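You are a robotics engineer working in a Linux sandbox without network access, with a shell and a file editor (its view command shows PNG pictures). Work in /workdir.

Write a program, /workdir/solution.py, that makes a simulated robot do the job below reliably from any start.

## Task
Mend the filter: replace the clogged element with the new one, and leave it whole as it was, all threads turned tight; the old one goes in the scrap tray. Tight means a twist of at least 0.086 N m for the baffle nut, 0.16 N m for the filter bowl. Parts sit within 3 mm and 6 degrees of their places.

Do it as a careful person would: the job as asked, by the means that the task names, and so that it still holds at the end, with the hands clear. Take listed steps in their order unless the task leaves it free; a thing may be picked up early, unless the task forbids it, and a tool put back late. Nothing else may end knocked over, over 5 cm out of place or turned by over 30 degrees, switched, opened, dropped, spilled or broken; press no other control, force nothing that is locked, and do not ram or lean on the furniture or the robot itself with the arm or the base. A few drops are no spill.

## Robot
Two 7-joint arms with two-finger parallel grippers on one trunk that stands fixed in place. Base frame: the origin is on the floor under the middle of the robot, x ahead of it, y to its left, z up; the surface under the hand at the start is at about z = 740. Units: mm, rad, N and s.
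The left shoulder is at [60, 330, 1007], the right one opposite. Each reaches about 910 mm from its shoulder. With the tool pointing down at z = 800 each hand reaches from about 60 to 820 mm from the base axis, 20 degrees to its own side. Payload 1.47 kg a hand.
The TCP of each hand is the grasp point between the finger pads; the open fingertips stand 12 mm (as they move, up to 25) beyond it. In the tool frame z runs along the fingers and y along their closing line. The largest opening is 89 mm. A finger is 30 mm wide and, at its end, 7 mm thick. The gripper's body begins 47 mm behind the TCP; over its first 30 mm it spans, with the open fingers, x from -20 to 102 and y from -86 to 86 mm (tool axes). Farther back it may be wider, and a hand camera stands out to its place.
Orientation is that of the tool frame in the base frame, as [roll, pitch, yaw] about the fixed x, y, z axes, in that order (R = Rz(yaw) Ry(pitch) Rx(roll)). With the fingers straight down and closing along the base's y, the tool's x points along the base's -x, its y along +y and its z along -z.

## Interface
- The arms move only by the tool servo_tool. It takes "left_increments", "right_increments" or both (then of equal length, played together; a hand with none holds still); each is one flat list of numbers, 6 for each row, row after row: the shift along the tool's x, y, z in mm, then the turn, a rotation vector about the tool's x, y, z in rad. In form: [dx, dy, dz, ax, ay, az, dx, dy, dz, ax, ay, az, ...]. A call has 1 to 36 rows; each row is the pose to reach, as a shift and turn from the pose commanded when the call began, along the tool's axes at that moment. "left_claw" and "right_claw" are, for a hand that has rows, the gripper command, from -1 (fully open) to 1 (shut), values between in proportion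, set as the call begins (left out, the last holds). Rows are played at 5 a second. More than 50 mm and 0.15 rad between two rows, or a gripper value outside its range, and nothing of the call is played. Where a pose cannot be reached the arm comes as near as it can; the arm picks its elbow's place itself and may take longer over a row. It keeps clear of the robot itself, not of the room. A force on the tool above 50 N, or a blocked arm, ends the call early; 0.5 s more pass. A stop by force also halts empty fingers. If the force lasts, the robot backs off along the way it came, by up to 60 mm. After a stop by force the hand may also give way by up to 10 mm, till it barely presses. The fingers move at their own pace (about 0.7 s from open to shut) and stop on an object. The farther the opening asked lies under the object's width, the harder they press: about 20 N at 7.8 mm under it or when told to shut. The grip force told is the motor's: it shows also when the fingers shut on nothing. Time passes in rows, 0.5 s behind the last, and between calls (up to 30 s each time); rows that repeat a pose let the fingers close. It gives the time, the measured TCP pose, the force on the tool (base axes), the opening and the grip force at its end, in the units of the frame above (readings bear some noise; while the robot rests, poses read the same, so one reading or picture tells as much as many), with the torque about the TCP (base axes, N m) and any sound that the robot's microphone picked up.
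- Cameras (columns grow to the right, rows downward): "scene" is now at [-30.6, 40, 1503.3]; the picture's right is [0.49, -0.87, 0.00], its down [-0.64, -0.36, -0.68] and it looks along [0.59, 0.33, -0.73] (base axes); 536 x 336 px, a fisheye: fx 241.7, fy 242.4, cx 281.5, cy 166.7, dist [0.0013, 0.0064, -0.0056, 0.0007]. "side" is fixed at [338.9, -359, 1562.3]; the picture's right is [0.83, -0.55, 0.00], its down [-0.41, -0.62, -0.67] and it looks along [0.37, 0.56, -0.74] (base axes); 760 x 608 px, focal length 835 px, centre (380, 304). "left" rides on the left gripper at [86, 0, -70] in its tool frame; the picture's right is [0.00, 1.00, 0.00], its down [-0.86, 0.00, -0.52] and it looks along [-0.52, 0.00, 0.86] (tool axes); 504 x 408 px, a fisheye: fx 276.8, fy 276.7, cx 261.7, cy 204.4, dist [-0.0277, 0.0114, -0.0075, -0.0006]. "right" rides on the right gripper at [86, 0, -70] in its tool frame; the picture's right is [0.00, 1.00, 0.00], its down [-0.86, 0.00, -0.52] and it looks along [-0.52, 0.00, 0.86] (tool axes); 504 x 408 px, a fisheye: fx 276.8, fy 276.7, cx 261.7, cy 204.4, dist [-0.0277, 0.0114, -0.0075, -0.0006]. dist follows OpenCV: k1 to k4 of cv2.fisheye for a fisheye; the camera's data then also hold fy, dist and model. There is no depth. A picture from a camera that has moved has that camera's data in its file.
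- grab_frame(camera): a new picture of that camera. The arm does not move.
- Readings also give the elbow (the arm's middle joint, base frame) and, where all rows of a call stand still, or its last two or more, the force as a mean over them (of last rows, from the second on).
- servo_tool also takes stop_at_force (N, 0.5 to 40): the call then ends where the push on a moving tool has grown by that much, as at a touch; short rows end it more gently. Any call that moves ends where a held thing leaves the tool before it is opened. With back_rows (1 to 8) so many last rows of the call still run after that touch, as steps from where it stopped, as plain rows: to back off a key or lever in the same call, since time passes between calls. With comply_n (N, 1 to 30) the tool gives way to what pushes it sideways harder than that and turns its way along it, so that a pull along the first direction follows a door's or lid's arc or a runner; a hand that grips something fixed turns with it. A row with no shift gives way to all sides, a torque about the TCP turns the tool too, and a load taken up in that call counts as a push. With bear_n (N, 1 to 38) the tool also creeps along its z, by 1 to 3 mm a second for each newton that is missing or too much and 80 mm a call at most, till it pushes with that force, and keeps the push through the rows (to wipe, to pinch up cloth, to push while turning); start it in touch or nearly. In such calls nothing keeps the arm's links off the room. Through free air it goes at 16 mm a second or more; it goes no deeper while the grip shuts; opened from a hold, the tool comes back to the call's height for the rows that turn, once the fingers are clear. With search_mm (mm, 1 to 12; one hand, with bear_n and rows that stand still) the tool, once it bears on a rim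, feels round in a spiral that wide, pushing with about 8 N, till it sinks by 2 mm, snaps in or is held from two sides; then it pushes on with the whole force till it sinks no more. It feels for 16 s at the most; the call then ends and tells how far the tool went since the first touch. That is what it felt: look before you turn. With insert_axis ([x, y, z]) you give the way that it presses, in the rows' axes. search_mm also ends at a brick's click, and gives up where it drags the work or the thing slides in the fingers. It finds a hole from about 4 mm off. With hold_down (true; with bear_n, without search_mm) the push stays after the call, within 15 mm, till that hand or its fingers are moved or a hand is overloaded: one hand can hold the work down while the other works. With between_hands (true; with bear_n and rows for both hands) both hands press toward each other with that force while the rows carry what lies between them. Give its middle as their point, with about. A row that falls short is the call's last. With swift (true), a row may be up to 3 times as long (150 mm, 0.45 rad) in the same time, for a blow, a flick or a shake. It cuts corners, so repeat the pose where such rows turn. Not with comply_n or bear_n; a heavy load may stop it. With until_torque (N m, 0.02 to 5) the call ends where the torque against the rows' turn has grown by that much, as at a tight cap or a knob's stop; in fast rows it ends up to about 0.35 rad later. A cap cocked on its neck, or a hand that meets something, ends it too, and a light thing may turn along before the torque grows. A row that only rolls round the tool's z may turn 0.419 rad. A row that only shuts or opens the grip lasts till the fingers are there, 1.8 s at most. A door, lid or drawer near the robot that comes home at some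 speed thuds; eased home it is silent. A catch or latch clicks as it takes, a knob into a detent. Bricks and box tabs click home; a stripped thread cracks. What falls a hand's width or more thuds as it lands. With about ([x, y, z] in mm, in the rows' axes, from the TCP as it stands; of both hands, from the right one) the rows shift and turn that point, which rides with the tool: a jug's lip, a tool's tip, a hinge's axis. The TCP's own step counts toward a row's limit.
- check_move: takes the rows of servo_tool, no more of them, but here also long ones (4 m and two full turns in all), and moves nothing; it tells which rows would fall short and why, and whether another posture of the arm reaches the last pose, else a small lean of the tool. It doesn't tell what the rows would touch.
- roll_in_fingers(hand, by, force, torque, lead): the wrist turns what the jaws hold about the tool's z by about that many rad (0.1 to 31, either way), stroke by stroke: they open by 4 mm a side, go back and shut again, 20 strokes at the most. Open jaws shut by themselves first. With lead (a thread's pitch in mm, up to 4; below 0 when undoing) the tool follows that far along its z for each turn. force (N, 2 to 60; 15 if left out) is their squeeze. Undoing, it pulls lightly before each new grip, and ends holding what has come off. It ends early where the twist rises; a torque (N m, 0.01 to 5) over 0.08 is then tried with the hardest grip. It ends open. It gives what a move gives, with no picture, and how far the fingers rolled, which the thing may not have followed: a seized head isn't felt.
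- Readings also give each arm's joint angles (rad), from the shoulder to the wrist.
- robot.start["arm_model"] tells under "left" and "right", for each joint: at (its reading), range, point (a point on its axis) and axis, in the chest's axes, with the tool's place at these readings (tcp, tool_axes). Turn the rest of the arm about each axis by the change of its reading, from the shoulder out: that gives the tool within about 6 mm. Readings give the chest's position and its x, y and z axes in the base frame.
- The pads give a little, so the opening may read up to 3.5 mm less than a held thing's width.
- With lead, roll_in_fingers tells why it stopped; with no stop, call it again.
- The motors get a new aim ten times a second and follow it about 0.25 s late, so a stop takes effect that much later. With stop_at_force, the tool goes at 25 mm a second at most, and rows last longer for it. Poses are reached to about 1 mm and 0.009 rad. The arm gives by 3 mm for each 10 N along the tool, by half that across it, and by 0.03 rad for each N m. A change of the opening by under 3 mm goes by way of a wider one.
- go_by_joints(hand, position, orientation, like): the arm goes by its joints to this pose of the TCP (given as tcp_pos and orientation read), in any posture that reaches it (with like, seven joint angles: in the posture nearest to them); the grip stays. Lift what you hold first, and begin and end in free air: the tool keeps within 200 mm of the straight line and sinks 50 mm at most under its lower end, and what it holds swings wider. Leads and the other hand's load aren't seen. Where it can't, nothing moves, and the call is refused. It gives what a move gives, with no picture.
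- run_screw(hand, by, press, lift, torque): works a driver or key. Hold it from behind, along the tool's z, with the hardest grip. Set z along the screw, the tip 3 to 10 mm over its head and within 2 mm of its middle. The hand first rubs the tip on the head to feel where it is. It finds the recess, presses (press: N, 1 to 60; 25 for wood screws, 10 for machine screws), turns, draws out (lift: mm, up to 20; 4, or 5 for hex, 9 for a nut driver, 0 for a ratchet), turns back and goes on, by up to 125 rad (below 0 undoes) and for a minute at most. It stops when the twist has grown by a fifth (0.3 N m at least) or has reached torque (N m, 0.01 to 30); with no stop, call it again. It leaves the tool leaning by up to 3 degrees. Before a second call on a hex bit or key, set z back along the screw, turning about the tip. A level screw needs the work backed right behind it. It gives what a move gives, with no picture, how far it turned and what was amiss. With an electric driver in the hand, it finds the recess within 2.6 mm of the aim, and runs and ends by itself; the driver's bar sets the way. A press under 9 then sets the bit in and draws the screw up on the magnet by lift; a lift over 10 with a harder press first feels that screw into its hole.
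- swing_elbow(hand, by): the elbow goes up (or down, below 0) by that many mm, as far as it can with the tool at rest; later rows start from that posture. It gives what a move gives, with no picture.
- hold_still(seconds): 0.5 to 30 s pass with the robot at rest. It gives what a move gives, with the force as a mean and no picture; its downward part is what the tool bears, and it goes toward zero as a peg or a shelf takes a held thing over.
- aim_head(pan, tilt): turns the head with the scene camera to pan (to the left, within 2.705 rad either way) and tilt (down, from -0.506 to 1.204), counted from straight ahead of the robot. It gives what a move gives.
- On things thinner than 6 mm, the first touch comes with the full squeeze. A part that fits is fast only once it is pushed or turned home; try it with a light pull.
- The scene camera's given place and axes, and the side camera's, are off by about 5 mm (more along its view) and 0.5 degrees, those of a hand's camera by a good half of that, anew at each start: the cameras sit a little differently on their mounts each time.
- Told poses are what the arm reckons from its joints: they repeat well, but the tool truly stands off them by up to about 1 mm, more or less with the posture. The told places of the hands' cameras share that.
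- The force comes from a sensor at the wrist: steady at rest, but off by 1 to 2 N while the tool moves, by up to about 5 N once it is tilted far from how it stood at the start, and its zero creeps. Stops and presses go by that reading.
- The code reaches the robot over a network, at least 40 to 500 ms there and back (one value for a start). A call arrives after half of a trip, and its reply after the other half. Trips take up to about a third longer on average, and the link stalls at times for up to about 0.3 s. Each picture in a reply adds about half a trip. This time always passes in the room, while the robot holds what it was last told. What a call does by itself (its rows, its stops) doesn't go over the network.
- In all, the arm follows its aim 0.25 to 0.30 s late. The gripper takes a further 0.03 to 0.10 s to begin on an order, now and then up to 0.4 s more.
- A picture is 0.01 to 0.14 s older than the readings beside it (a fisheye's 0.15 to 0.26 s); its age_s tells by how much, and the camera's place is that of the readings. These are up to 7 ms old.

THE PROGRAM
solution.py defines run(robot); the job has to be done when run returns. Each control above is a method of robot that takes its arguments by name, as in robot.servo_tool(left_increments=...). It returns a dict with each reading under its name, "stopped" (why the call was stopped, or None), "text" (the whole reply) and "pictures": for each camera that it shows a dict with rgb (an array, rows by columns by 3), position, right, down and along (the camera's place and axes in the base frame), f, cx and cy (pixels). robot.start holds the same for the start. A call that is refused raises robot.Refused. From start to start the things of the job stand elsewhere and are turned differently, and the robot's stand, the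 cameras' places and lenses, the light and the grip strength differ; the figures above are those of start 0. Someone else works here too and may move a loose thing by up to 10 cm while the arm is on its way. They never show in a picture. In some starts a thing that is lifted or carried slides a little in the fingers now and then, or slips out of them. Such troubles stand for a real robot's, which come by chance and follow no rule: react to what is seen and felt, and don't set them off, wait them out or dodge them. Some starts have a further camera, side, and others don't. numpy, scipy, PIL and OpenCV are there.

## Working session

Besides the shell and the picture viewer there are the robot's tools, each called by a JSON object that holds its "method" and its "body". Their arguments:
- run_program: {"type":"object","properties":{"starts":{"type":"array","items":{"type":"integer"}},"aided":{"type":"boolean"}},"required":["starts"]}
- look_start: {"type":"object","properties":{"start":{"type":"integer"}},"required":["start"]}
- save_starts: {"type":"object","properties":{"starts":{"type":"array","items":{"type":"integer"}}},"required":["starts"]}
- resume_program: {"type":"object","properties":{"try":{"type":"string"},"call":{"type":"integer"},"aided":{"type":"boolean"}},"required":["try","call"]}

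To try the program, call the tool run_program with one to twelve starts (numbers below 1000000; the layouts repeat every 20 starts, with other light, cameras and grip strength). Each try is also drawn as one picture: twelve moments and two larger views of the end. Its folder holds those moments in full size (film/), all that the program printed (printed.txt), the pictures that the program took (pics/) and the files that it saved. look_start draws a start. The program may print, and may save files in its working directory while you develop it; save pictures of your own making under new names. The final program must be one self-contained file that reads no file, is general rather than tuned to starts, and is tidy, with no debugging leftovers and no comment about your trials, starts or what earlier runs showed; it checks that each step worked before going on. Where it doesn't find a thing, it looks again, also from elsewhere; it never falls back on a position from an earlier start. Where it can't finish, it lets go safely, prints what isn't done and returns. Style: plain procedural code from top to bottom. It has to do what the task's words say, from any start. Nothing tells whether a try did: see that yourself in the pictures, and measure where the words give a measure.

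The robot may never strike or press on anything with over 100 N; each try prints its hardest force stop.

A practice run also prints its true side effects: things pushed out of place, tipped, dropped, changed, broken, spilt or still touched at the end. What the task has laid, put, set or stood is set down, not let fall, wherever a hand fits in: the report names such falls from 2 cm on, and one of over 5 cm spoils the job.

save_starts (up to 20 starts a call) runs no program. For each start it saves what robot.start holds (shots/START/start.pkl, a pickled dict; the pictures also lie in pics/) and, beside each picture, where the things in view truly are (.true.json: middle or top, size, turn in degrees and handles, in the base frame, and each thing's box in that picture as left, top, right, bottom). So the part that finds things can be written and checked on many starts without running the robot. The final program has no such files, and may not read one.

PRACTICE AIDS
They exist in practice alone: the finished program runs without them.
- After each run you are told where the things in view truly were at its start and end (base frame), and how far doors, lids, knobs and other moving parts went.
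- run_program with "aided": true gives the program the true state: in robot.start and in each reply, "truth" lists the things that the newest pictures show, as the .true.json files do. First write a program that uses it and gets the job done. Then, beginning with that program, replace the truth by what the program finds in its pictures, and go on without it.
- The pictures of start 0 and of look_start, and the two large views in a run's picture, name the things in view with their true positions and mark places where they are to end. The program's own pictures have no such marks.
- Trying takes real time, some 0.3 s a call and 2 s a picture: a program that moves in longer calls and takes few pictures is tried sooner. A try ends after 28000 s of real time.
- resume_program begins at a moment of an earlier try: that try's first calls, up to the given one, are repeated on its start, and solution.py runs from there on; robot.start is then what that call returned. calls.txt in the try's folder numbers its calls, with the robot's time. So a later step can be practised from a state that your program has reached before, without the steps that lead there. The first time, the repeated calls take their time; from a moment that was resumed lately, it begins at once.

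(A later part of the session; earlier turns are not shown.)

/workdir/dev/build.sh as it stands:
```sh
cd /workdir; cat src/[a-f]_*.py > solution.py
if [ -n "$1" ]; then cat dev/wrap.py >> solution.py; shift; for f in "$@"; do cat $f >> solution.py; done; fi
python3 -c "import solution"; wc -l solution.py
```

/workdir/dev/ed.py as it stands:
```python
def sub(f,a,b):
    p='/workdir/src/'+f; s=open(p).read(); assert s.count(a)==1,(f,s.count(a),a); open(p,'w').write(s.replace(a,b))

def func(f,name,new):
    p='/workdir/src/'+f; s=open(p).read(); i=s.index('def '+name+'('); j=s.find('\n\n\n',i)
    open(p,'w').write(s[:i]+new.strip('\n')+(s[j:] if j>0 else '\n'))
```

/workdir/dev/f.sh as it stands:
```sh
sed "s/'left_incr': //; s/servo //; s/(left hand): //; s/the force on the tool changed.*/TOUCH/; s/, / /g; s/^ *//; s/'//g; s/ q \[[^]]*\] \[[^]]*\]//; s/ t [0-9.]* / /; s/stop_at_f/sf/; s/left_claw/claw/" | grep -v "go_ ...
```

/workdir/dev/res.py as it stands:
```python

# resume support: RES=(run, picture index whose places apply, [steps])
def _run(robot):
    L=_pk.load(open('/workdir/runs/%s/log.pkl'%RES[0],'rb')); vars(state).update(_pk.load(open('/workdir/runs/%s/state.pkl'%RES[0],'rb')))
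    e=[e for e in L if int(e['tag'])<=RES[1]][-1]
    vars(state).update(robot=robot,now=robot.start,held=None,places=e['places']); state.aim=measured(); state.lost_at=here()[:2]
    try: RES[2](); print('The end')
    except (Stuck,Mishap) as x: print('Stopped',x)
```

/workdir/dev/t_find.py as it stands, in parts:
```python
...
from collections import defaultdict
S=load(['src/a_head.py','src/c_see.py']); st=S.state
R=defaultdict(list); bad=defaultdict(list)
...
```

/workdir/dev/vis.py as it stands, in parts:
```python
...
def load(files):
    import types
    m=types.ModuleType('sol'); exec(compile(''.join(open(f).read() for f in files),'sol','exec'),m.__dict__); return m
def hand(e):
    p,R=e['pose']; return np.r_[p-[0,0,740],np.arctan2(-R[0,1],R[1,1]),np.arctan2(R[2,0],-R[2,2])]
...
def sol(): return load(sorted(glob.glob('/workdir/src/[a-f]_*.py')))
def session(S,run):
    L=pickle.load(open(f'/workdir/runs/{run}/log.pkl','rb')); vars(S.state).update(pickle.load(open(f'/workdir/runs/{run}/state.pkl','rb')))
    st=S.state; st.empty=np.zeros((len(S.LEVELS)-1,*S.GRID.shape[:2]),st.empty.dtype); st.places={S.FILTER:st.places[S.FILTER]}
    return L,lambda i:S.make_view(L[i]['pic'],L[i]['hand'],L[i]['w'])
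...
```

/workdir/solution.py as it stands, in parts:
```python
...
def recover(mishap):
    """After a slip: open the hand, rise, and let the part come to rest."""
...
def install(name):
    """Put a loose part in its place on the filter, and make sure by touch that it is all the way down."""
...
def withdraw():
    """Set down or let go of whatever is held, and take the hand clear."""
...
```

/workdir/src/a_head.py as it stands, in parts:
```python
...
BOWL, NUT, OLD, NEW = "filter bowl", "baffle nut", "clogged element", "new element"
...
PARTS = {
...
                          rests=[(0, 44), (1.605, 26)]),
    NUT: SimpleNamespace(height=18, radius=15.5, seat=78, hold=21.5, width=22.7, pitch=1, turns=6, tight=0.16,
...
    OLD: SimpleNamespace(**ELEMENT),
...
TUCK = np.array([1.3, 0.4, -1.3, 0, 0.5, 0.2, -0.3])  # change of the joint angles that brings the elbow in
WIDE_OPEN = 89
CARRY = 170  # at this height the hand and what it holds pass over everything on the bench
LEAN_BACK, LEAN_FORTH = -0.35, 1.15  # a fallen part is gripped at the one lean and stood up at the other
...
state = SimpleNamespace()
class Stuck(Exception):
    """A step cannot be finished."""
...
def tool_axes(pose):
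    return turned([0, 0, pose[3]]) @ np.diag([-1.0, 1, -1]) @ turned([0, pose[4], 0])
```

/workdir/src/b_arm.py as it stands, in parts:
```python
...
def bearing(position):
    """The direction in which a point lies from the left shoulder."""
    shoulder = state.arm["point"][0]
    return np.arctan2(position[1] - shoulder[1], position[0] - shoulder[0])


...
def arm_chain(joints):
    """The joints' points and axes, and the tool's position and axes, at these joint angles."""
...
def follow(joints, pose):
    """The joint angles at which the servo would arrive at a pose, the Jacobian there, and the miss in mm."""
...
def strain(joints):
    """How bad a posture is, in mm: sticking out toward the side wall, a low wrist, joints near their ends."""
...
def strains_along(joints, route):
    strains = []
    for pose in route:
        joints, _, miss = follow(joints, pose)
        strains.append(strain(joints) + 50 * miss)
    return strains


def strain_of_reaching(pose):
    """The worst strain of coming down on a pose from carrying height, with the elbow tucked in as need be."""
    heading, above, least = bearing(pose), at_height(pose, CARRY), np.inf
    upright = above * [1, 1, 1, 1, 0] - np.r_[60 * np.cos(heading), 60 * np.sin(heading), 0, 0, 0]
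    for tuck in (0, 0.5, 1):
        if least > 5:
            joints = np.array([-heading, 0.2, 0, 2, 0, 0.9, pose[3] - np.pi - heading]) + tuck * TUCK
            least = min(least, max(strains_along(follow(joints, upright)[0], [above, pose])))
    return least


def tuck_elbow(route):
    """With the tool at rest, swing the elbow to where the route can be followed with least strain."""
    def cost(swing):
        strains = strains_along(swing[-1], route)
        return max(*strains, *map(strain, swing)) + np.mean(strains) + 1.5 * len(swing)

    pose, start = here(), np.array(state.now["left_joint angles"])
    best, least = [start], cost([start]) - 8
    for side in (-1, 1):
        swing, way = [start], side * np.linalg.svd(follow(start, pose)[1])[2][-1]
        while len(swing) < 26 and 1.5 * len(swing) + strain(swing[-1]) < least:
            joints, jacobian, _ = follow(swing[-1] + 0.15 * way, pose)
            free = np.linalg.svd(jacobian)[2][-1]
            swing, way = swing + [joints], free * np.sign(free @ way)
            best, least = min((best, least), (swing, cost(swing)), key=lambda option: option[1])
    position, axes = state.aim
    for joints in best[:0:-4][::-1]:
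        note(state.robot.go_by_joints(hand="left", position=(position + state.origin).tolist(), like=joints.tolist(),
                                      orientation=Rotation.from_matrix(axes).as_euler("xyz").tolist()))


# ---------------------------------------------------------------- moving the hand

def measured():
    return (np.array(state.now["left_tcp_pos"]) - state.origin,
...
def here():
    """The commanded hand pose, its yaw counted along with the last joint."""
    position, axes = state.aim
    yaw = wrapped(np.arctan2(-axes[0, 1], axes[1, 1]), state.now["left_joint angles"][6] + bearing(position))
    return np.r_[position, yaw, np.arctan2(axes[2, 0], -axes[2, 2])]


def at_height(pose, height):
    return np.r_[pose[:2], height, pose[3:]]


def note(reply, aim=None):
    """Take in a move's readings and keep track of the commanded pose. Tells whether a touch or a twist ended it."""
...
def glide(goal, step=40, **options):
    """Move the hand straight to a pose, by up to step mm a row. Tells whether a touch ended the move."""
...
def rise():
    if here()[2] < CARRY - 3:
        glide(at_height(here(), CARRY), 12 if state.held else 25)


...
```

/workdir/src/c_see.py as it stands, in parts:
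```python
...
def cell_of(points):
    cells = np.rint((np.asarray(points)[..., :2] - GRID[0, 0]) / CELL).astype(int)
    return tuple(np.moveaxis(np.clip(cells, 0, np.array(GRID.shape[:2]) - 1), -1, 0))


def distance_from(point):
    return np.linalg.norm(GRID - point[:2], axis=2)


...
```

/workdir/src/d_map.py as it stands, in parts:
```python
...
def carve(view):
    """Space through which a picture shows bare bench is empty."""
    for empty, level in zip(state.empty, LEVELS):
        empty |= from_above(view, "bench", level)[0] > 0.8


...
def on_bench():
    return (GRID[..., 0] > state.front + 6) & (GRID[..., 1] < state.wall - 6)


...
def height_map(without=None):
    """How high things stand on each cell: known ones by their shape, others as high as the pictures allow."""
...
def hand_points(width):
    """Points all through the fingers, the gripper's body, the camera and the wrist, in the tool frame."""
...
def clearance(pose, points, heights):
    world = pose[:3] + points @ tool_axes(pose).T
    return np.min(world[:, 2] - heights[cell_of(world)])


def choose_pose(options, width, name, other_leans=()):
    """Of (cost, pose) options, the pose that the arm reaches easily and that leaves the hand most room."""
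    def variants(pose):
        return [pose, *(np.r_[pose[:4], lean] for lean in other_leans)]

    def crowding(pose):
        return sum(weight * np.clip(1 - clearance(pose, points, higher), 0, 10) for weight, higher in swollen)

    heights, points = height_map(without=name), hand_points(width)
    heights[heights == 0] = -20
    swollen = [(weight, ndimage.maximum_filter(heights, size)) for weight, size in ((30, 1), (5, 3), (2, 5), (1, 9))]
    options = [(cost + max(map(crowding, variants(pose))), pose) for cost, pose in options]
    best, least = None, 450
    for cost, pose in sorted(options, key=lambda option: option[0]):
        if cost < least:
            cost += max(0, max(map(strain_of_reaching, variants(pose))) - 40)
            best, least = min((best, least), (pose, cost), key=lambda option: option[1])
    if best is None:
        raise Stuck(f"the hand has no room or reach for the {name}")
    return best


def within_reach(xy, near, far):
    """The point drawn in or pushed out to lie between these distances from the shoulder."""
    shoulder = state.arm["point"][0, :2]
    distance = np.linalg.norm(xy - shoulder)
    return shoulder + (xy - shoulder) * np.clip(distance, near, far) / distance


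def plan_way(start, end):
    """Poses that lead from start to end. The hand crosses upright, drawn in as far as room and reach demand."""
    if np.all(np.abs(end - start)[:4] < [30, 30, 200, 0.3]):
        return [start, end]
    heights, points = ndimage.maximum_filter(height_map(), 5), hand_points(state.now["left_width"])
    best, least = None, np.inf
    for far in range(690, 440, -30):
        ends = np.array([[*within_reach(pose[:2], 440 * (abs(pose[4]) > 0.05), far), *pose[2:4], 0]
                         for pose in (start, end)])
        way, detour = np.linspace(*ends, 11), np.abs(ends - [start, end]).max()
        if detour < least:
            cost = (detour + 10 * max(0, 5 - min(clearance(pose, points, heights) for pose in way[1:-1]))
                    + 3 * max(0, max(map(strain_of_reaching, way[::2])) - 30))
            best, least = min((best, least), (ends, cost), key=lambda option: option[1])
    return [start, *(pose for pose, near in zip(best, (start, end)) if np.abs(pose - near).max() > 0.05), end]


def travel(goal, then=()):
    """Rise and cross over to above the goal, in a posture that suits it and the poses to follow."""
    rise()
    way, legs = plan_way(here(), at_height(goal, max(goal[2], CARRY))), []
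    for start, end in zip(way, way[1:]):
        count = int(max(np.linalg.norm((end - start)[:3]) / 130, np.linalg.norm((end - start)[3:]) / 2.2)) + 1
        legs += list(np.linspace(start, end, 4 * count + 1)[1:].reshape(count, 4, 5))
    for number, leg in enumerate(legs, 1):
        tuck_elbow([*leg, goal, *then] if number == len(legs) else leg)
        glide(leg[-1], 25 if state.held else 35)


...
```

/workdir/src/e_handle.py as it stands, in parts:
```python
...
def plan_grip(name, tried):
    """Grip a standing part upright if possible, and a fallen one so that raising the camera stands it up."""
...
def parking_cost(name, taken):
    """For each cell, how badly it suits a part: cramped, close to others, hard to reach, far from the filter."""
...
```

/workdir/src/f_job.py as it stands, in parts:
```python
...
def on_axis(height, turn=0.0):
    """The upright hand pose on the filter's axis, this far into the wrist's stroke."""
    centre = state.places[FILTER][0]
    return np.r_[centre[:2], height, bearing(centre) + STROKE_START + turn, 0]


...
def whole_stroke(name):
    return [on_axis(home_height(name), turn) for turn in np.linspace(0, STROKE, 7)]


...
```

```bash
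cd /workdir && grep -A30 "> park" runs/020_start56/log.txt | sed "s/'left_incr': //; s/servo //; s/, / /g; s/^ *//; s/'//g; s/F \[[^]]*\] M [^ ]* w [^ ]* //" | cut -c1-140 | head -20; grep -h -A2 "> park .* 1\.\|> park .* 2\." runs/01[89]*/log.txt | grep travel | sed 's/^ *//' | sort | uniq -c
```

```text
> park baffle nut 2.79
> travel [336.0 32.0 32.11 2.08 0.0]
#22 {[24]} t 590.5 [315.5 -28.2 170.19] y-0.64 q [-1.3  0.  -2.8] [292 409 90] IN [-4 -1 24] 160 
#23 {[66]} t 593.7 [326.4 2.2 169.99] y0.71 q [-1.4  0.1 -1.4] [308 439 121] IN [-3  0 24] 160 
#24 {[66]} t 596.8 [336.3 31.9 169.69] y2.08 q [-1.6  0.2 -0.1] [333 462 151] IN [-4  0 24] 160 
#25 PIC 5 [(new [448 90 801] 0) (baf [334 35 886] 160) (fil [564 69 766] 92) (clo [521 222 761] 0) (scr [522 223 755] 0)]
> travel [336.0 32.0 32.11 2.08 0.86]
#26 go_by {like: [7]} t 599.1 [336.3 31.9 169.69] y2.08 q [-1.7  0.2 -0.1] [342 460 152] IN [-4  0 24] 160 
#27 {[42]} t 602.1 [334.6 29.2 171.29] y2.07 q [-1.3  0.8  0.5] [291 603 204] IN [-3  0 23] 131 row 6 (left hand): the arm was blocked (fore
X [the left forearm leant on something up to 30 N]
Stopped stopped in row 6 (left hand): the arm was blocked (forearm on something outside); the commanded pose is now the measured one
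      1 > travel [336.0, 104.0, 29.84, 3.41, 0.0]
      1 > travel [336.0, 32.0, 28.62, 3.28, 0.0]
      1 > travel [336.0, 32.0, 28.69, 3.28, 0.0]
      1 > travel [336.0, 32.0, 28.79, 3.28, 0.0]
      1 > travel [336.0, 32.0, 28.9, 3.28, 0.0]
      1 > travel [336.0, 32.0, 29.09, 3.28, 0.0]
      2 > travel [336.0, 32.0, 29.18, 3.28, 0.0]
      1 > travel [336.0, 32.0, 29.29, 3.28, 0.0]
      1 > travel [436.0, 40.0, 54.14, 1.84, 0.0]
      1 > travel [436.0, 40.0, 54.2, 1.84, 0.0]
```

```bash
cd /workdir && cat > dev/t_c.py <<'E'
import sys; sys.path.insert(0,'dev')
from vis import *
from scipy import ndimage
S=sol(); vars(S.state).update(pickle.load(open('runs/020_start56/state.pkl','rb'))); st=S.state
cost=S.parking_cost(S.NUT,np.zeros(S.GRID.shape[:2],bool)); dips=cost==ndimage.minimum_filter(cost,9)
h=S.height_map(); pts=S.hand_points(38)
for xy in S.GRID[dips][np.argsort(cost[dips])[:12]]:
    print(xy,round(cost[S.cell_of(xy)]),end=': ')
    for t in np.arange(.3,6.1,.6):
        P=[np.r_[xy,32,S.bearing(xy)+t,l] for l in(.86,-.35)]
        print('%3d/%3d%s'%(*[min(999,S.strain_of_reaching(p)) for p in P],' *'[min(S.clearance(p,pts,h) for p in P)<0 and 1 or 0]),end=' ')
    print()
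E
python3 dev/t_c.py
```

```text
[336.  32.] 45: 123/  0    0/  0    0/  0*   0/  0  481/  0   20/  0    0/  0    0/  0*   0/  0    0/  0  
[564. 360.] 86: 303/  0* 840/  0* 999/  0  876/  0*   0/  0*   0/  0*   0/  3*   0/  8    0/  0*  20/  0* 
[544. 364.] 86: 295/  0* 909/  0  999/  0  911/  0    0/  0*   0/  0*   0/  0    0/ 13    0/  4    0/  0* 
[432.  -4.] 94:  81/  0*   0/  0*   0/  0*   0/  0*   0/  0*   0/  0*   0/  0*   0/  0*   0/  0*  13/  0* 
[432. 176.] 104:  19/  0*   0/  0*   0/  0*   6/  0*  63/  0*  32/  0*   0/  0*   0/  0*   0/  0*   0/  0* 
[604. 216.] 140: 999/  0*  54/  0*   0/  0*   0/  0*   0/  0*   0/  0*   0/  0*   0/  0*   0/  0* 999/  0* 
[520. 140.] 143:  79/  0*   0/  0*   0/  0*   0/  0*   0/  0*   0/  0*   0/  0*   0/  0*   0/  0*  10/  0* 
[620. -24.] 160: 999/  0  999/  0*  62/  0*   0/261*   0/999*   0/999*   0/999    0/  0* 999/  0* 999/  0* 
[676. -28.] 163: 999/  0  999/  0* 999/333*   0/999*   3/999*   4/999*   0/999   59/999* 999/  6* 999/  0* 
[572.   0.] 179: 999/  0* 999/  0*   0/  0*   0/  0*   0/  0*   0/  9*   0/  0*   0/  0*  68/  0* 999/  0* 
[876.  48.] 231: 999/999* 999/999* 999/999* 999/999* 829/999* 999/999* 999/999* 999/999* 999/999* 999/999* 
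[880.  88.] 232: 999/999* 999/999* 999/999* 999/999* 999/999* 999/999* 999/999* 999/999* 999/999* 999/999* 
```

```bash
cd /workdir && python3 - <<'E'
import sys,re; sys.path.insert(0,'dev')
from ed import *
sub('b_arm.py','''            least = min(least, max(strains_along(follow(joints, upright)[0], [above, pose])))
    return least
''','''            least = min(least, max(strains_along(follow(joints, upright)[0], [above, pose])))
    wrist = pose[:2] - 330 * tool_axes(pose)[:2, 2]
    return least + 3 * max(0, 400 - np.linalg.norm(wrist - state.arm["point"][0, :2]))
''')
func('b_arm.py','tuck_elbow','''
def tuck_elbow(route):
    """With the tool at rest, swing the elbow to where the route has least strain. Tells whether it is then safe."""
    def cost(swing):
        strains = strains_along(swing[-1], route)
        return max(*strains, *map(strain, swing)) + np.mean(strains) + 1.5 * len(swing)

    pose, start = here(), np.array(state.now["left_joint angles"])
    best, least = [start], cost([start]) - 8
    for side in (-1, 1):
        swing, way = [start], side * np.linalg.svd(follow(start, pose)[1])[2][-1]
        while len(swing) < 34 and 1.5 * len(swing) + strain(swing[-1]) < least:
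            joints, jacobian, _ = follow(swing[-1] + 0.15 * way, pose)
            free = np.linalg.svd(jacobian)[2][-1]
            swing, way = swing + [joints], free * np.sign(free @ way)
            best, least = min((best, least), (swing, cost(swing)), key=lambda option: option[1])
    if max(*strains_along(best[-1], route), *map(strain, best)) > UNSAFE + strain(start):
        return False
    position, axes = state.aim
    for joints in best[:0:-4][::-1]:
        note(state.robot.go_by_joints(hand="left", position=(position + state.origin).tolist(), like=joints.tolist(),
                                      orientation=Rotation.from_matrix(axes).as_euler("xyz").tolist()))
    return True
''')
sub('a_head.py','''WIDE_OPEN = 89
''','''UNSAFE = 200  # the strain at which the arm would touch something or fall short
WIDE_OPEN = 89
''')
func('d_map.py','travel','''
def advance(goal, then=()):
    """Go straight to a pose, in legs short enough to keep the arm's posture in hand."""
    start = here()
    length = max(np.linalg.norm((goal - start)[:3]) / 150, abs(goal[3] - start[3]) / 2.4, abs(goal[4] - start[4]) / 0.6)
    if length < 1 and tuck_elbow([*np.linspace(start, goal, 5)[1:], *then]):
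        glide(goal, 25 if state.held else 35)
    elif length > 0.15:
        advance((start + goal) / 2)
        advance(goal, then)
    else:
        raise Stuck("the arm has no safe way there")


def travel(goal, then=()):
    """Rise and cross over to above the goal, in a posture that suits it and the poses to follow."""
    rise()
    above = at_height(goal, max(goal[2], CARRY))
    for pose in detour(here(), above):
        advance(pose)
    advance(above, [goal, *then])
''')
sub('d_map.py','def plan_way(start, end):','def detour(start, end):')
sub('d_map.py','"""Poses that lead from start to end. The hand crosses upright, drawn in as far as room and reach demand."""','"""Poses to pass between two others, so as to cross upright and drawn in as far as room and reach demand."""')
sub('d_map.py','        return [start, end]\n','        return []\n')
sub('d_map.py','way, detour = ','way, extra = ')
sub('d_map.py','if detour < least','if extra < least')
sub('d_map.py','cost = (detour + ','cost = (extra + ')
sub('d_map.py','[start, *(pose for pose, near in zip(best, (start, end)) if np.abs(pose - near).max() > 0.05), end]','[pose for pose, near in zip(best, (start, end)) if np.abs(pose - near).max() > 0.05]')
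sub('d_map.py','cost += max(0, max(map(strain_of_reaching, variants(pose))) - 40)','cost += 3 * max(0, max(map(strain_of_reaching, variants(pose))) - 30)')
E
sh dev/build.sh dev dev/res.py; cat >> solution.py <<'E'
def _go():
    state.places.pop(NUT,None); recover('xxxxx'); install(NUT); install(BOWL); withdraw()
RES=('019_start56',253,_go)
E
```

```text
1221 solution.py
```

{"method": "resume_program", "body": {"try": "019_start56", "call": 253, "aided": true}}

```text
start 56: the program ran to its end; ended at 1144 s after 261 calls; force stops 0; side effects: none; picture: runs/021_start56/film.png
truly, at the start (base frame, mm): new element middle [388.0, 67.0, 757.0], turned -114.0 degrees; baffle nut middle [448.0, 90.0, 827.0], turned -90.0 degrees; filter bowl middle [448.0, 90.0, 828.0], turned -90.0 degrees; clogged element middle [448.0, 90.0, 801.0], turned -90.0 degrees; scrap tray top [521.0, 223.0, 744.0], turned -97.0 degrees; spares tray middle [378.0, 250.0, 746.0], turned -90.0 degrees; cavity plate middle [523.0, -113.0, 751.0], turned -90.0 degrees; core plate middle [408.0, -113.0, 749.0], turned -90.0 degrees; scrap tray middle [521.0, 223.0, 755.0], turned -97.0 degrees; ejector plate middle [293.0, -123.0, 772.0], turned -90.0 degrees
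truly, at the end (base frame, mm): new element middle [448.0, 90.0, 801.0], turned -84.0 degrees; baffle nut middle [448.0, 90.0, 827.0], turned -14.0 degrees; filter bowl middle [448.0, 90.0, 828.0], turned 125.0 degrees; clogged element middle [521.0, 222.0, 761.0], turned -37.0 degrees; scrap tray top [522.0, 223.0, 744.0], turned -97.0 degrees; scrap tray middle [522.0, 223.0, 755.0], turned -97.0 degrees; spares tray middle [378.0, 250.0, 746.0], turned -90.0 degrees; core plate middle [408.0, -113.0, 749.0], turned -90.0 degrees; cavity plate middle [523.0, -113.0, 751.0], turned -90.0 degrees; ejector plate middle [293.0, -123.0, 772.0], turned -90.0 degrees; leaflet middle [734.0, 247.0, 873.0], turned -94.0 degrees; spacer block middle [293.0, -523.0, 757.0], turned -90.0 degrees; spacer block middle [293.0, -593.0, 757.0], turned -90.0 degrees; pin holder middle [508.0, -583.0, 754.0], turned -90.0 degrees
['The end'] calls 261 pics 39 {'out': 466, 'F': 5} recover(x) find(baff err1 tilt180/180) lean2.79 find(baff err0 tilt110/111) lean1.73 find(baff err0 tilt0/0) M0.19 -0.3 lean2.01 find(filt err0 tilt91/92) lean1.26 find(filt err0 tilt0/0) moved(filter ) M0.27 -0.0
```

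```bash
cd /workdir
cat > dev/fake.py <<'E'
import sys; sys.path.insert(0,'dev')
from vis import *
from scipy import ndimage
from scipy.spatial.transform import Rotation as R
S=sol(); st=S.state; mx={}
def setq(q):
    P,A,t,T=S.arm_chain(q); st.now={'left_joint angles':q,'left_width':40,'left_tcp_pos':t+st.origin,'left_orientation':R.from_matrix(T).as_euler('xyz'),'stopped':None}; st.aim=(t,T); mx['s']=max(mx.get('s',0),S.strain(q)); return st.now
def glide(goal,step=40,**k):
    for p in np.linspace(S.here(),goal,7)[1:]: setq(S.follow(st.now['left_joint angles'],p)[0])
S.glide=glide
class Rb:
    def go_by_joints(s,like,**k): return setq(np.array(like))
rng=np.random.default_rng(1); N=int(sys.argv[1])
for run in sys.argv[2:]:
    run=run.split('/')[-1]; L,V=session(S,run); st.robot=Rb(); st.held=None
    for i in range(8): S.carve(V(i))
    base=next(e['places'] for e in L if len(e['places'])==6); bad=[]; lean=0; mx.clear()
    for name in(S.NEW,S.NUT,S.BOWL):
        st.places=dict(base); room=ndimage.distance_transform_edt(S.on_bench()&(S.height_map(name)==0))*4
        d=S.distance_from(base[name][0]); C=S.GRID[(room>S.PARTS[name].radius+6)&(d<100)&(d>30)]
        for xy in C[rng.choice(len(C),N)]:
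            st.places=dict(base); st.places[name]=(np.r_[xy,base[name][0][2]],np.eye(3))
            p=S.on_axis(170); h=S.bearing(p); setq(S.follow(np.array([-h,.2,0,2,0,.9,p[3]-np.pi-h])+.4*S.TUCK,p)[0])
            try:
                pose=S.plan_grip(name,[]); S.travel(pose); glide(pose); lean+=pose[4]!=0
                S.travel(S.on_axis(170,S.STROKE),then=S.whole_stroke(S.BOWL)[::-1])
            except S.Stuck as e: bad.append((name[:3],xy.astype(int).tolist(),str(e)[4:8]))
        base={k:v for k,v in base.items() if k!=name}
    print(run,base[S.FILTER][0][:2].round(),'leans',lean,'maxstrain',round(mx['s']),len(bad),bad,flush=True)
E
(timeout 560 python3 dev/fake.py 12 runs/017_* runs/015_start8 > /tmp/a1 &  timeout 560 python3 dev/fake.py 12 runs/015_start31 runs/015_start12 runs/012_start35 runs/011_start13 runs/011_start16 runs/013_start38 > /tmp/a2; wait); cat /tmp/a1 /tmp/a2
```

```text
017_start25 [548.  -8.] leans 5 maxstrain 45 0 []
017_start27 [498. -10.] leans 6 maxstrain 33 0 []
017_start29 [497.  -9.] leans 6 maxstrain 24 0 []
017_start34 [597. -11.] leans 14 maxstrain 57 0 []
015_start8 [498.  41.] leans 8 maxstrain 120 1 [('baf', [688, -12], 'hand')]
015_start31 [648.  90.] leans 7 maxstrain 30 5 [('new', [800, 32], 'hand'), ('new', [824, 104], 'hand'), ('new', [808, 32], 'hand'), ('new', [824, 96], 'hand'), ('new', [812, 100], 'hand')]
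015_start12 [648.  91.] leans 0 maxstrain 14 0 []
012_start35 [448.  91.] leans 20 maxstrain 782 0 []
011_start13 [448.  40.] leans 6 maxstrain 18 0 []
011_start16 [448.  90.] leans 9 maxstrain 0 0 []
013_start38 [548.  -9.] leans 4 maxstrain 263 0 []
```

```bash
cd /workdir && python3 - <<'E'
import sys,re; sys.path.insert(0,'dev')
from ed import *
sub('b_arm.py','> UNSAFE + strain(start):','> max(UNSAFE, strain(start)):')
E
cat >> dev/fake.py <<'E'
if N==12:
  for s in range(20):
    s0=pickle.load(open(f'shots/{s}/start.pkl','rb')); st.wall=535; st.front=400; st.places={}; st.empty[:]=False; st.arm={k:np.array(v) for k,v in s0['arm_model']['left'].items()}
    mx.clear(); setq(np.array(s0['left_joint angles'])); a=mx['s']; xy=S.within_reach(np.array([470,60.]),450,600)
    try: S.travel(np.r_[xy,330,S.bearing(xy)+.9,0]); print(s,round(a),round(mx['s']),end=' | ')
    except S.Stuck as e: print(s,round(a),'STUCK',end=' | ')
E
python3 - <<'E'
p='/workdir/dev/fake.py'; s=open(p).read()
s=s.replace("            except S.Stuck as e: bad","                if mx['s']>150: bad.append((name[:3],pose.round(1).tolist(),round(mx.pop('s'))))\n            except S.Stuck as e: bad").replace("round(mx['s']),len","round(mx.get('s',0)),len")
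open(p,'w').write(s)
E
timeout 560 python3 dev/fake.py 12 runs/015_start31 runs/015_start12 runs/012_start35 runs/011_start13 runs/011_start16 runs/013_start38 | tail -5
```

```text
012_start35 [448.  91.] leans 19 maxstrain 124 2 [('new', [350.2, 430.1, 41.6, 2.8, -0.3], 782), ('new', [324, 440], 'arm ')]
011_start13 [448.  40.] leans 6 maxstrain 18 0 []
011_start16 [448.  90.] leans 9 maxstrain 0 0 []
013_start38 [548.  -9.] leans 3 maxstrain 101 1 [('new', [388, 136], 'arm ')]
0 1241 1241 | 1 594 594 | 2 717 717 | 3 714 714 | 4 651 651 | 5 688 688 | 6 1561 1561 | 7 1099 1099 | 8 1406 1406 | 9 1058 1058 | 10 2136 2136 | 11 1951 1951 | 12 1771 1771 | 13 1111 1111 | 14 709 709 | 15 1455 1455 | 16 1718 1718 | 17 1836 1836 | 18 690 690 | 19 1259 1259 | 
```

```bash
cd /workdir; ls; cat dev/build.sh; cat src/a_head.py src/b_arm.py
```

```text
dev
pics
runs
shots
solution.py
src
start0
summ.py
v
cd /workdir; cat src/[a-f]_*.py > solution.py
if [ -n "$1" ]; then cat dev/wrap.py >> solution.py; shift; for f in "$@"; do cat $f >> solution.py; done; fi
python3 -c "import solution"; wc -l solution.py
"""Mend the air filter with the left arm: bowl off, nut off, swap the element, nut on, bowl on.

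Lengths are in mm and angles in rad; x and y are those of the base frame, z counts from the bench.
A hand pose is [x, y, z, yaw, lean]: at yaw 0 and lean 0 the fingers point down and the camera is on
the robot's side; a positive lean raises the camera. A thing's place is (middle, axes).
"""
import time
from itertools import product
from types import SimpleNamespace

import cv2
import numpy as np
from scipy import ndimage
from scipy.spatial.transform import Rotation

FILTER, TRAY = "filter", "scrap tray"
BOWL, NUT, OLD, NEW = "filter bowl", "baffle nut", "clogged element", "new element"

# seat: height of its foot on the filter; hold: TCP above its middle; width: where it is held;
# rests: the ways it can lie on the bench, as (tilt, height of its middle).
ELEMENT = dict(height=34, radius=12.5, seat=44, hold=22, width=25, pitch=0, rests=[(0, 17), (1.571, 12.5)])
PARTS = {
    BOWL: SimpleNamespace(height=88, radius=27.5, seat=44, hold=7, width=50.5, pitch=3, turns=2.3, tight=0.25,
                          rests=[(0, 44), (1.605, 26)]),
    NUT: SimpleNamespace(height=18, radius=15.5, seat=78, hold=21.5, width=22.7, pitch=1, turns=6, tight=0.16,
                         rests=[(0, 9), (1.93, 13), (np.pi, 9)]),
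    OLD: SimpleNamespace(**ELEMENT),
    NEW: SimpleNamespace(**ELEMENT),
}
TRAY_FLOOR, TRAY_RIM = 4, 30
# The filter without its bowl, as blocks of half length, half width and height.
FILTER_BLOCKS = [(44, 57, 11), (38, 33, 23), (12, 38, 38), (28, 28, 56), (14, 14, 96)]

SHELF = 100  # the arm keeps this far from the side wall, which carries a shelf and hooks
TUCK = np.array([1.3, 0.4, -1.3, 0, 0.5, 0.2, -0.3])  # change of the joint angles that brings the elbow in
UNSAFE = 200  # the strain at which the arm would touch something or fall short
WIDE_OPEN = 89
CARRY = 170  # at this height the hand and what it holds pass over everything on the bench
LEAN_BACK, LEAN_FORTH = -0.35, 1.15  # a fallen part is gripped at the one lean and stood up at the other
STROKE_START, STROKE = 1.1, 4.0  # the wrist's stroke on a thread, from the bearing of the filter

# How readily a fit shifts along and turns about x, y, z, and how far its passes look for edges.
SLIDE, PERCH, TUMBLE = [5, 5, 0, 0, 0, 0.3], [5, 5, 2, 0, 0, 0.3], [5, 5, 5, 0.2, 0.2, 0.2]
MOUNT = [3, 3, 3, 0.006, 0.006, 0.006]
FINE = (3, 2, 1, 1)
PLAIN = 0.62  # with this share of its outline on edges, a thing is plainly seen

CELL = 4
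GRID = np.moveaxis(np.mgrid[140:1000:CELL, -400:700:CELL], 0, -1).astype(float)
LEVELS = np.array([2, 8, 16, 26, 38, 54, 74, 100, 130, 165, 205, 250, 280])

state = SimpleNamespace()


class Stuck(Exception):
    """A step cannot be finished."""


class Mishap(Exception):
    """A part has slipped or jammed: let go of it and begin the step again."""


# ---------------------------------------------------------------- shapes

def turned(vector):
    return cv2.Rodrigues(np.asarray(vector, float))[0]


def lathe(*rings):
    """Corners of a round piece, from (radius, z) pairs."""
    around = np.arange(24) * np.pi / 12
    return np.array([[r * np.cos(a), r * np.sin(a), z] for r, z in rings for a in around])


def block(half_x, half_y, foot, top, chamfer):
    corners = [(half_x - chamfer, half_y), (half_x, half_y - chamfer)]
    return np.array([[i * x, j * y, z] for i, j, (x, y), z in product((-1, 1), (-1, 1), corners, (foot, top))])


# What a thing looks like: convex pieces, each of one colour.
LOOKS = {
    FILTER: [("blue", block(44, 57, 0, 7.5, 1.5)), ("brass", lathe((6, 123), (6, 132)))],
    TRAY: [("red", np.vstack([block(52, 52, -15, -14, 4), block(54.5, 54.5, 14, 15, 5)]))],
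    BOWL: [("clear", lathe((27, -44), (27, -30), (25, 20), (21, 30), (10, 35))),
           ("brass", lathe((6, 35), (6, 44)))],
    NUT: [("black", lathe((15.7, -9), (15.7, -7), (10.7, 9)))],
    OLD: [("brown", lathe((12.5, -17), (12.5, 17)))],
    NEW: [("white", lathe((12.5, -17), (12.5, 17)))],
}


def fingertip(width):
    """How far the fingertips stand beyond the TCP at this opening."""
    return 25 - 13 * ((width - 10) / 79) ** 2


def finger_blocks(width):
    """Pad, knuckle and link of both fingers, each as eight corners in the tool frame."""
    inner, tip = width / 2, fingertip(width)
    levels = [(tip, inner, inner + 7), (tip - 27, inner, inner + 13), (tip - 33, inner, inner + 24),
              (-50, inner, 60 + 0.6 * inner)]
    return [np.array([[x, side * y, z] for z, *ys in pair for y in ys for x in (-15, 15)])
            for side in (-1, 1) for pair in zip(levels, levels[1:])]


def tool_axes(pose):
    return turned([0, 0, pose[3]]) @ np.diag([-1.0, 1, -1]) @ turned([0, pose[4], 0])


# ---------------------------------------------------------------- the arm's posture

def bearing(position):
    """The direction in which a point lies from the left shoulder."""
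    shoulder = state.arm["point"][0]
    return np.arctan2(position[1] - shoulder[1], position[0] - shoulder[0])


def wrapped(angle, lowest):
    return lowest + (angle - lowest) % (2 * np.pi)


def arm_chain(joints):
    """The joints' points and axes, and the tool's position and axes, at these joint angles."""
    turn, shift = np.eye(3), state.chest - state.origin
    points, axes = [], []
    for point, axis, angle in zip(state.arm["point"], state.arm["axis"], joints - state.arm["at"]):
        points.append(turn @ point + shift)
        axes.append(turn @ axis)
        step = turned(axes[-1] * angle)
        turn, shift = step @ turn, step @ (shift - points[-1]) + points[-1]
    return np.array(points), np.array(axes), turn @ state.arm["tcp"] + shift, turn @ state.arm["tool_axes"].T


def follow(joints, pose):
    """The joint angles at which the servo would arrive at a pose, the Jacobian there, and the miss in mm."""
    for _ in range(25):
        points, axes, tcp, tool = arm_chain(joints)
        jacobian = np.vstack([np.cross(axes, tcp - points).T / 1000, axes.T])
        error = np.r_[(pose[:3] - tcp) / 1000, Rotation.from_matrix(tool_axes(pose) @ tool.T).as_rotvec()]
        if np.linalg.norm(error) < 0.001:
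            return joints, jacobian, 0
        step = jacobian.T @ np.linalg.solve(jacobian @ jacobian.T + 1e-5 * np.eye(6), error)
        joints = joints + step * min(1, 0.25 / np.abs(step).max())
    return joints, jacobian, 1000 * np.linalg.norm(error)


def strain(joints):
    """How bad a posture is, in mm: sticking out toward the side wall, a low wrist, joints near their ends."""
    points, axes, tcp, tool = arm_chain(joints)
    shoulder, elbow, wrist = points[1] - 135 * axes[1], points[3] + 145 * axes[3], points[5] + 100 * axes[5]
    arm_out = max(shoulder[1] + 50, elbow[1] + 10 + 25 * ramp(elbow[2], 500, 420))
    hand_out = max(wrist[1], tcp[1] - 280 * tool[1, 2] + 65)
    over = max(arm_out, hand_out) - state.wall + SHELF
    low = max(0, 150 - min(points[5, 2], wrist[2] + 30)) + max(0, 380 - points[3, 2])
    room = np.minimum(joints - state.arm["range"][:, 0], state.arm["range"][:, 1] - joints)
    cramped = np.maximum(0, 0.15 - room).sum() + max(0, 0.7 - joints[3])
    return max(0, over + 25) + 12 * max(0, over) + low + 1000 * cramped


def strains_along(joints, route):
    strains = []
    for pose in route:
        joints, _, miss = follow(joints, pose)
        strains.append(strain(joints) + 50 * miss)
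    return strains


def strain_of_reaching(pose):
    """The worst strain of coming down on a pose from carrying height, with the elbow tucked in as need be."""
    heading, above, least = bearing(pose), at_height(pose, CARRY), np.inf
    upright = above * [1, 1, 1, 1, 0] - np.r_[60 * np.cos(heading), 60 * np.sin(heading), 0, 0, 0]
    for tuck in (0, 0.5, 1):
        if least > 5:
            joints = np.array([-heading, 0.2, 0, 2, 0, 0.9, pose[3] - np.pi - heading]) + tuck * TUCK
            least = min(least, max(strains_along(follow(joints, upright)[0], [above, pose])))
    wrist = pose[:2] - 330 * tool_axes(pose)[:2, 2]
    return least + 3 * max(0, 400 - np.linalg.norm(wrist - state.arm["point"][0, :2]))


def tuck_elbow(route):
    """With the tool at rest, swing the elbow to where the route has least strain. Tells whether it is then safe."""
    def cost(swing):
        strains = strains_along(swing[-1], route)
        return max(*strains, *map(strain, swing)) + np.mean(strains) + 1.5 * len(swing)

    pose, start = here(), np.array(state.now["left_joint angles"])
    best, least = [start], cost([start]) - 8
    for side in (-1, 1):
        swing, way = [start], side * np.linalg.svd(follow(start, pose)[1])[2][-1]
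        while len(swing) < 34 and 1.5 * len(swing) + strain(swing[-1]) < least:
            joints, jacobian, _ = follow(swing[-1] + 0.15 * way, pose)
            free = np.linalg.svd(jacobian)[2][-1]
            swing, way = swing + [joints], free * np.sign(free @ way)
            best, least = min((best, least), (swing, cost(swing)), key=lambda option: option[1])
    if max(*strains_along(best[-1], route), *map(strain, best)) > max(UNSAFE, strain(start)):
        return False
    position, axes = state.aim
    for joints in best[:0:-4][::-1]:
        note(state.robot.go_by_joints(hand="left", position=(position + state.origin).tolist(), like=joints.tolist(),
                                      orientation=Rotation.from_matrix(axes).as_euler("xyz").tolist()))
    return True


# ---------------------------------------------------------------- moving the hand

def measured():
    return (np.array(state.now["left_tcp_pos"]) - state.origin,
            Rotation.from_euler("xyz", state.now["left_orientation"]).as_matrix())


def here():
    """The commanded hand pose, its yaw counted along with the last joint."""
    position, axes = state.aim
    yaw = wrapped(np.arctan2(-axes[0, 1], axes[1, 1]), state.now["left_joint angles"][6] + bearing(position))
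    return np.r_[position, yaw, np.arctan2(axes[2, 0], -axes[2, 2])]


def at_height(pose, height):
    return np.r_[pose[:2], height, pose[3:]]


def note(reply, aim=None):
    """Take in a move's readings and keep track of the commanded pose. Tells whether a touch or a twist ended it."""
    state.now = reply
    position, axes = state.aim = measured()
    why = reply["stopped"] or ""
    if aim and not why:
        off, tilt = position - aim[0], Rotation.from_matrix(axes @ aim[1].T).as_rotvec()
        state.aim = (aim[0] + off * np.where(np.abs(off) > 1.2, 1, 0.25),
                     turned(tilt * np.where(np.abs(tilt) > 0.012, 1, 0.25)) @ aim[1])
    if state.held and (reply["left_width"] < 10 or "left the tool" in why):
        name, state.held = state.held, None
        raise Mishap(f"the {name} slipped out of the fingers")
    if "blocked" in why or "passed its limit" in why:
        raise Stuck(why)
    return bool(why)


def play(rows, width=None, **options):
    position, axes = state.aim
    if width is not None:
        options["left_claw"] = float(np.clip(1 - 2 * width / WIDE_OPEN, -1, 1))
    reply = state.robot.servo_tool(left_increments=np.ravel(rows).tolist(), **options)
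    aim = position + axes @ rows[-1][:3], axes @ turned(rows[-1][3:])
    return note(reply, None if "bear_n" in options else aim)


def set_fingers(width):
    play(np.zeros((1, 6)), width)
    return state.now["left_width"]


def glide(goal, step=40, **options):
    """Move the hand straight to a pose, by up to step mm a row. Tells whether a touch ended the move."""
    start, (position, axes) = here(), state.aim
    count = max(1, np.linalg.norm((goal - start)[:3]) / step, np.linalg.norm((goal - start)[3:]) / 0.13)
    touched = play([np.r_[(pose[:3] - position) @ axes, Rotation.from_matrix(axes.T @ tool_axes(pose)).as_rotvec()]
                    for pose in np.linspace(start, goal, min(36, int(np.ceil(count))) + 1)[1:]], **options)
    if not touched and np.any(np.abs(here() - goal) > [15, 15, 15, 0.15, 0.15]):
        raise Stuck("the arm fell short of its aim")
    return touched


def roll(angle, rise=0, step=0.41, wait=0, **options):
    """Turn the upright hand about its own axis, anticlockwise from above, after wait rows at rest."""
    count = min(36 - wait, int(abs(angle) / step) + 1)
    shares = np.r_[np.zeros(wait), np.arange(1, count + 1) / count]
    return play(np.outer(shares, [0, 0, -rise, 0, 0, -angle]), **options)


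def rise():
    if here()[2] < CARRY - 3:
        glide(at_height(here(), CARRY), 12 if state.held else 25)


def feel_down(pose, beyond):
    """Lower the hand till it touches, at most beyond mm under the pose. Gives the touch's height over it, or None."""
    touch = None
    for _ in range(4):
        early = here()[2] > pose[2] + 16 and glide(at_height(pose, pose[2] + 12), 4, stop_at_force=3)
        if not early and not glide(at_height(pose, pose[2] - beyond), 1.2, stop_at_force=2.5):
            return None
        before, touch = touch, measured()[0][2] - pose[2]
        if touch < 1.5 or (before is not None and before - touch < 0.7):
            break
    return touch


def clear_right_arm():
    """Put the right hand in front of its own shoulder, out of the left arm's way."""
    axes = Rotation.from_euler("xyz", state.now["right_orientation"]).as_matrix()
    shift = (np.array([330, -350, 1080]) - state.now["right_tcp_pos"]) @ axes
    rows = np.outer(np.arange(1, 13) / 12, np.r_[shift, 0, 0, 0])
    note(state.robot.servo_tool(right_increments=rows.ravel().tolist()))
```

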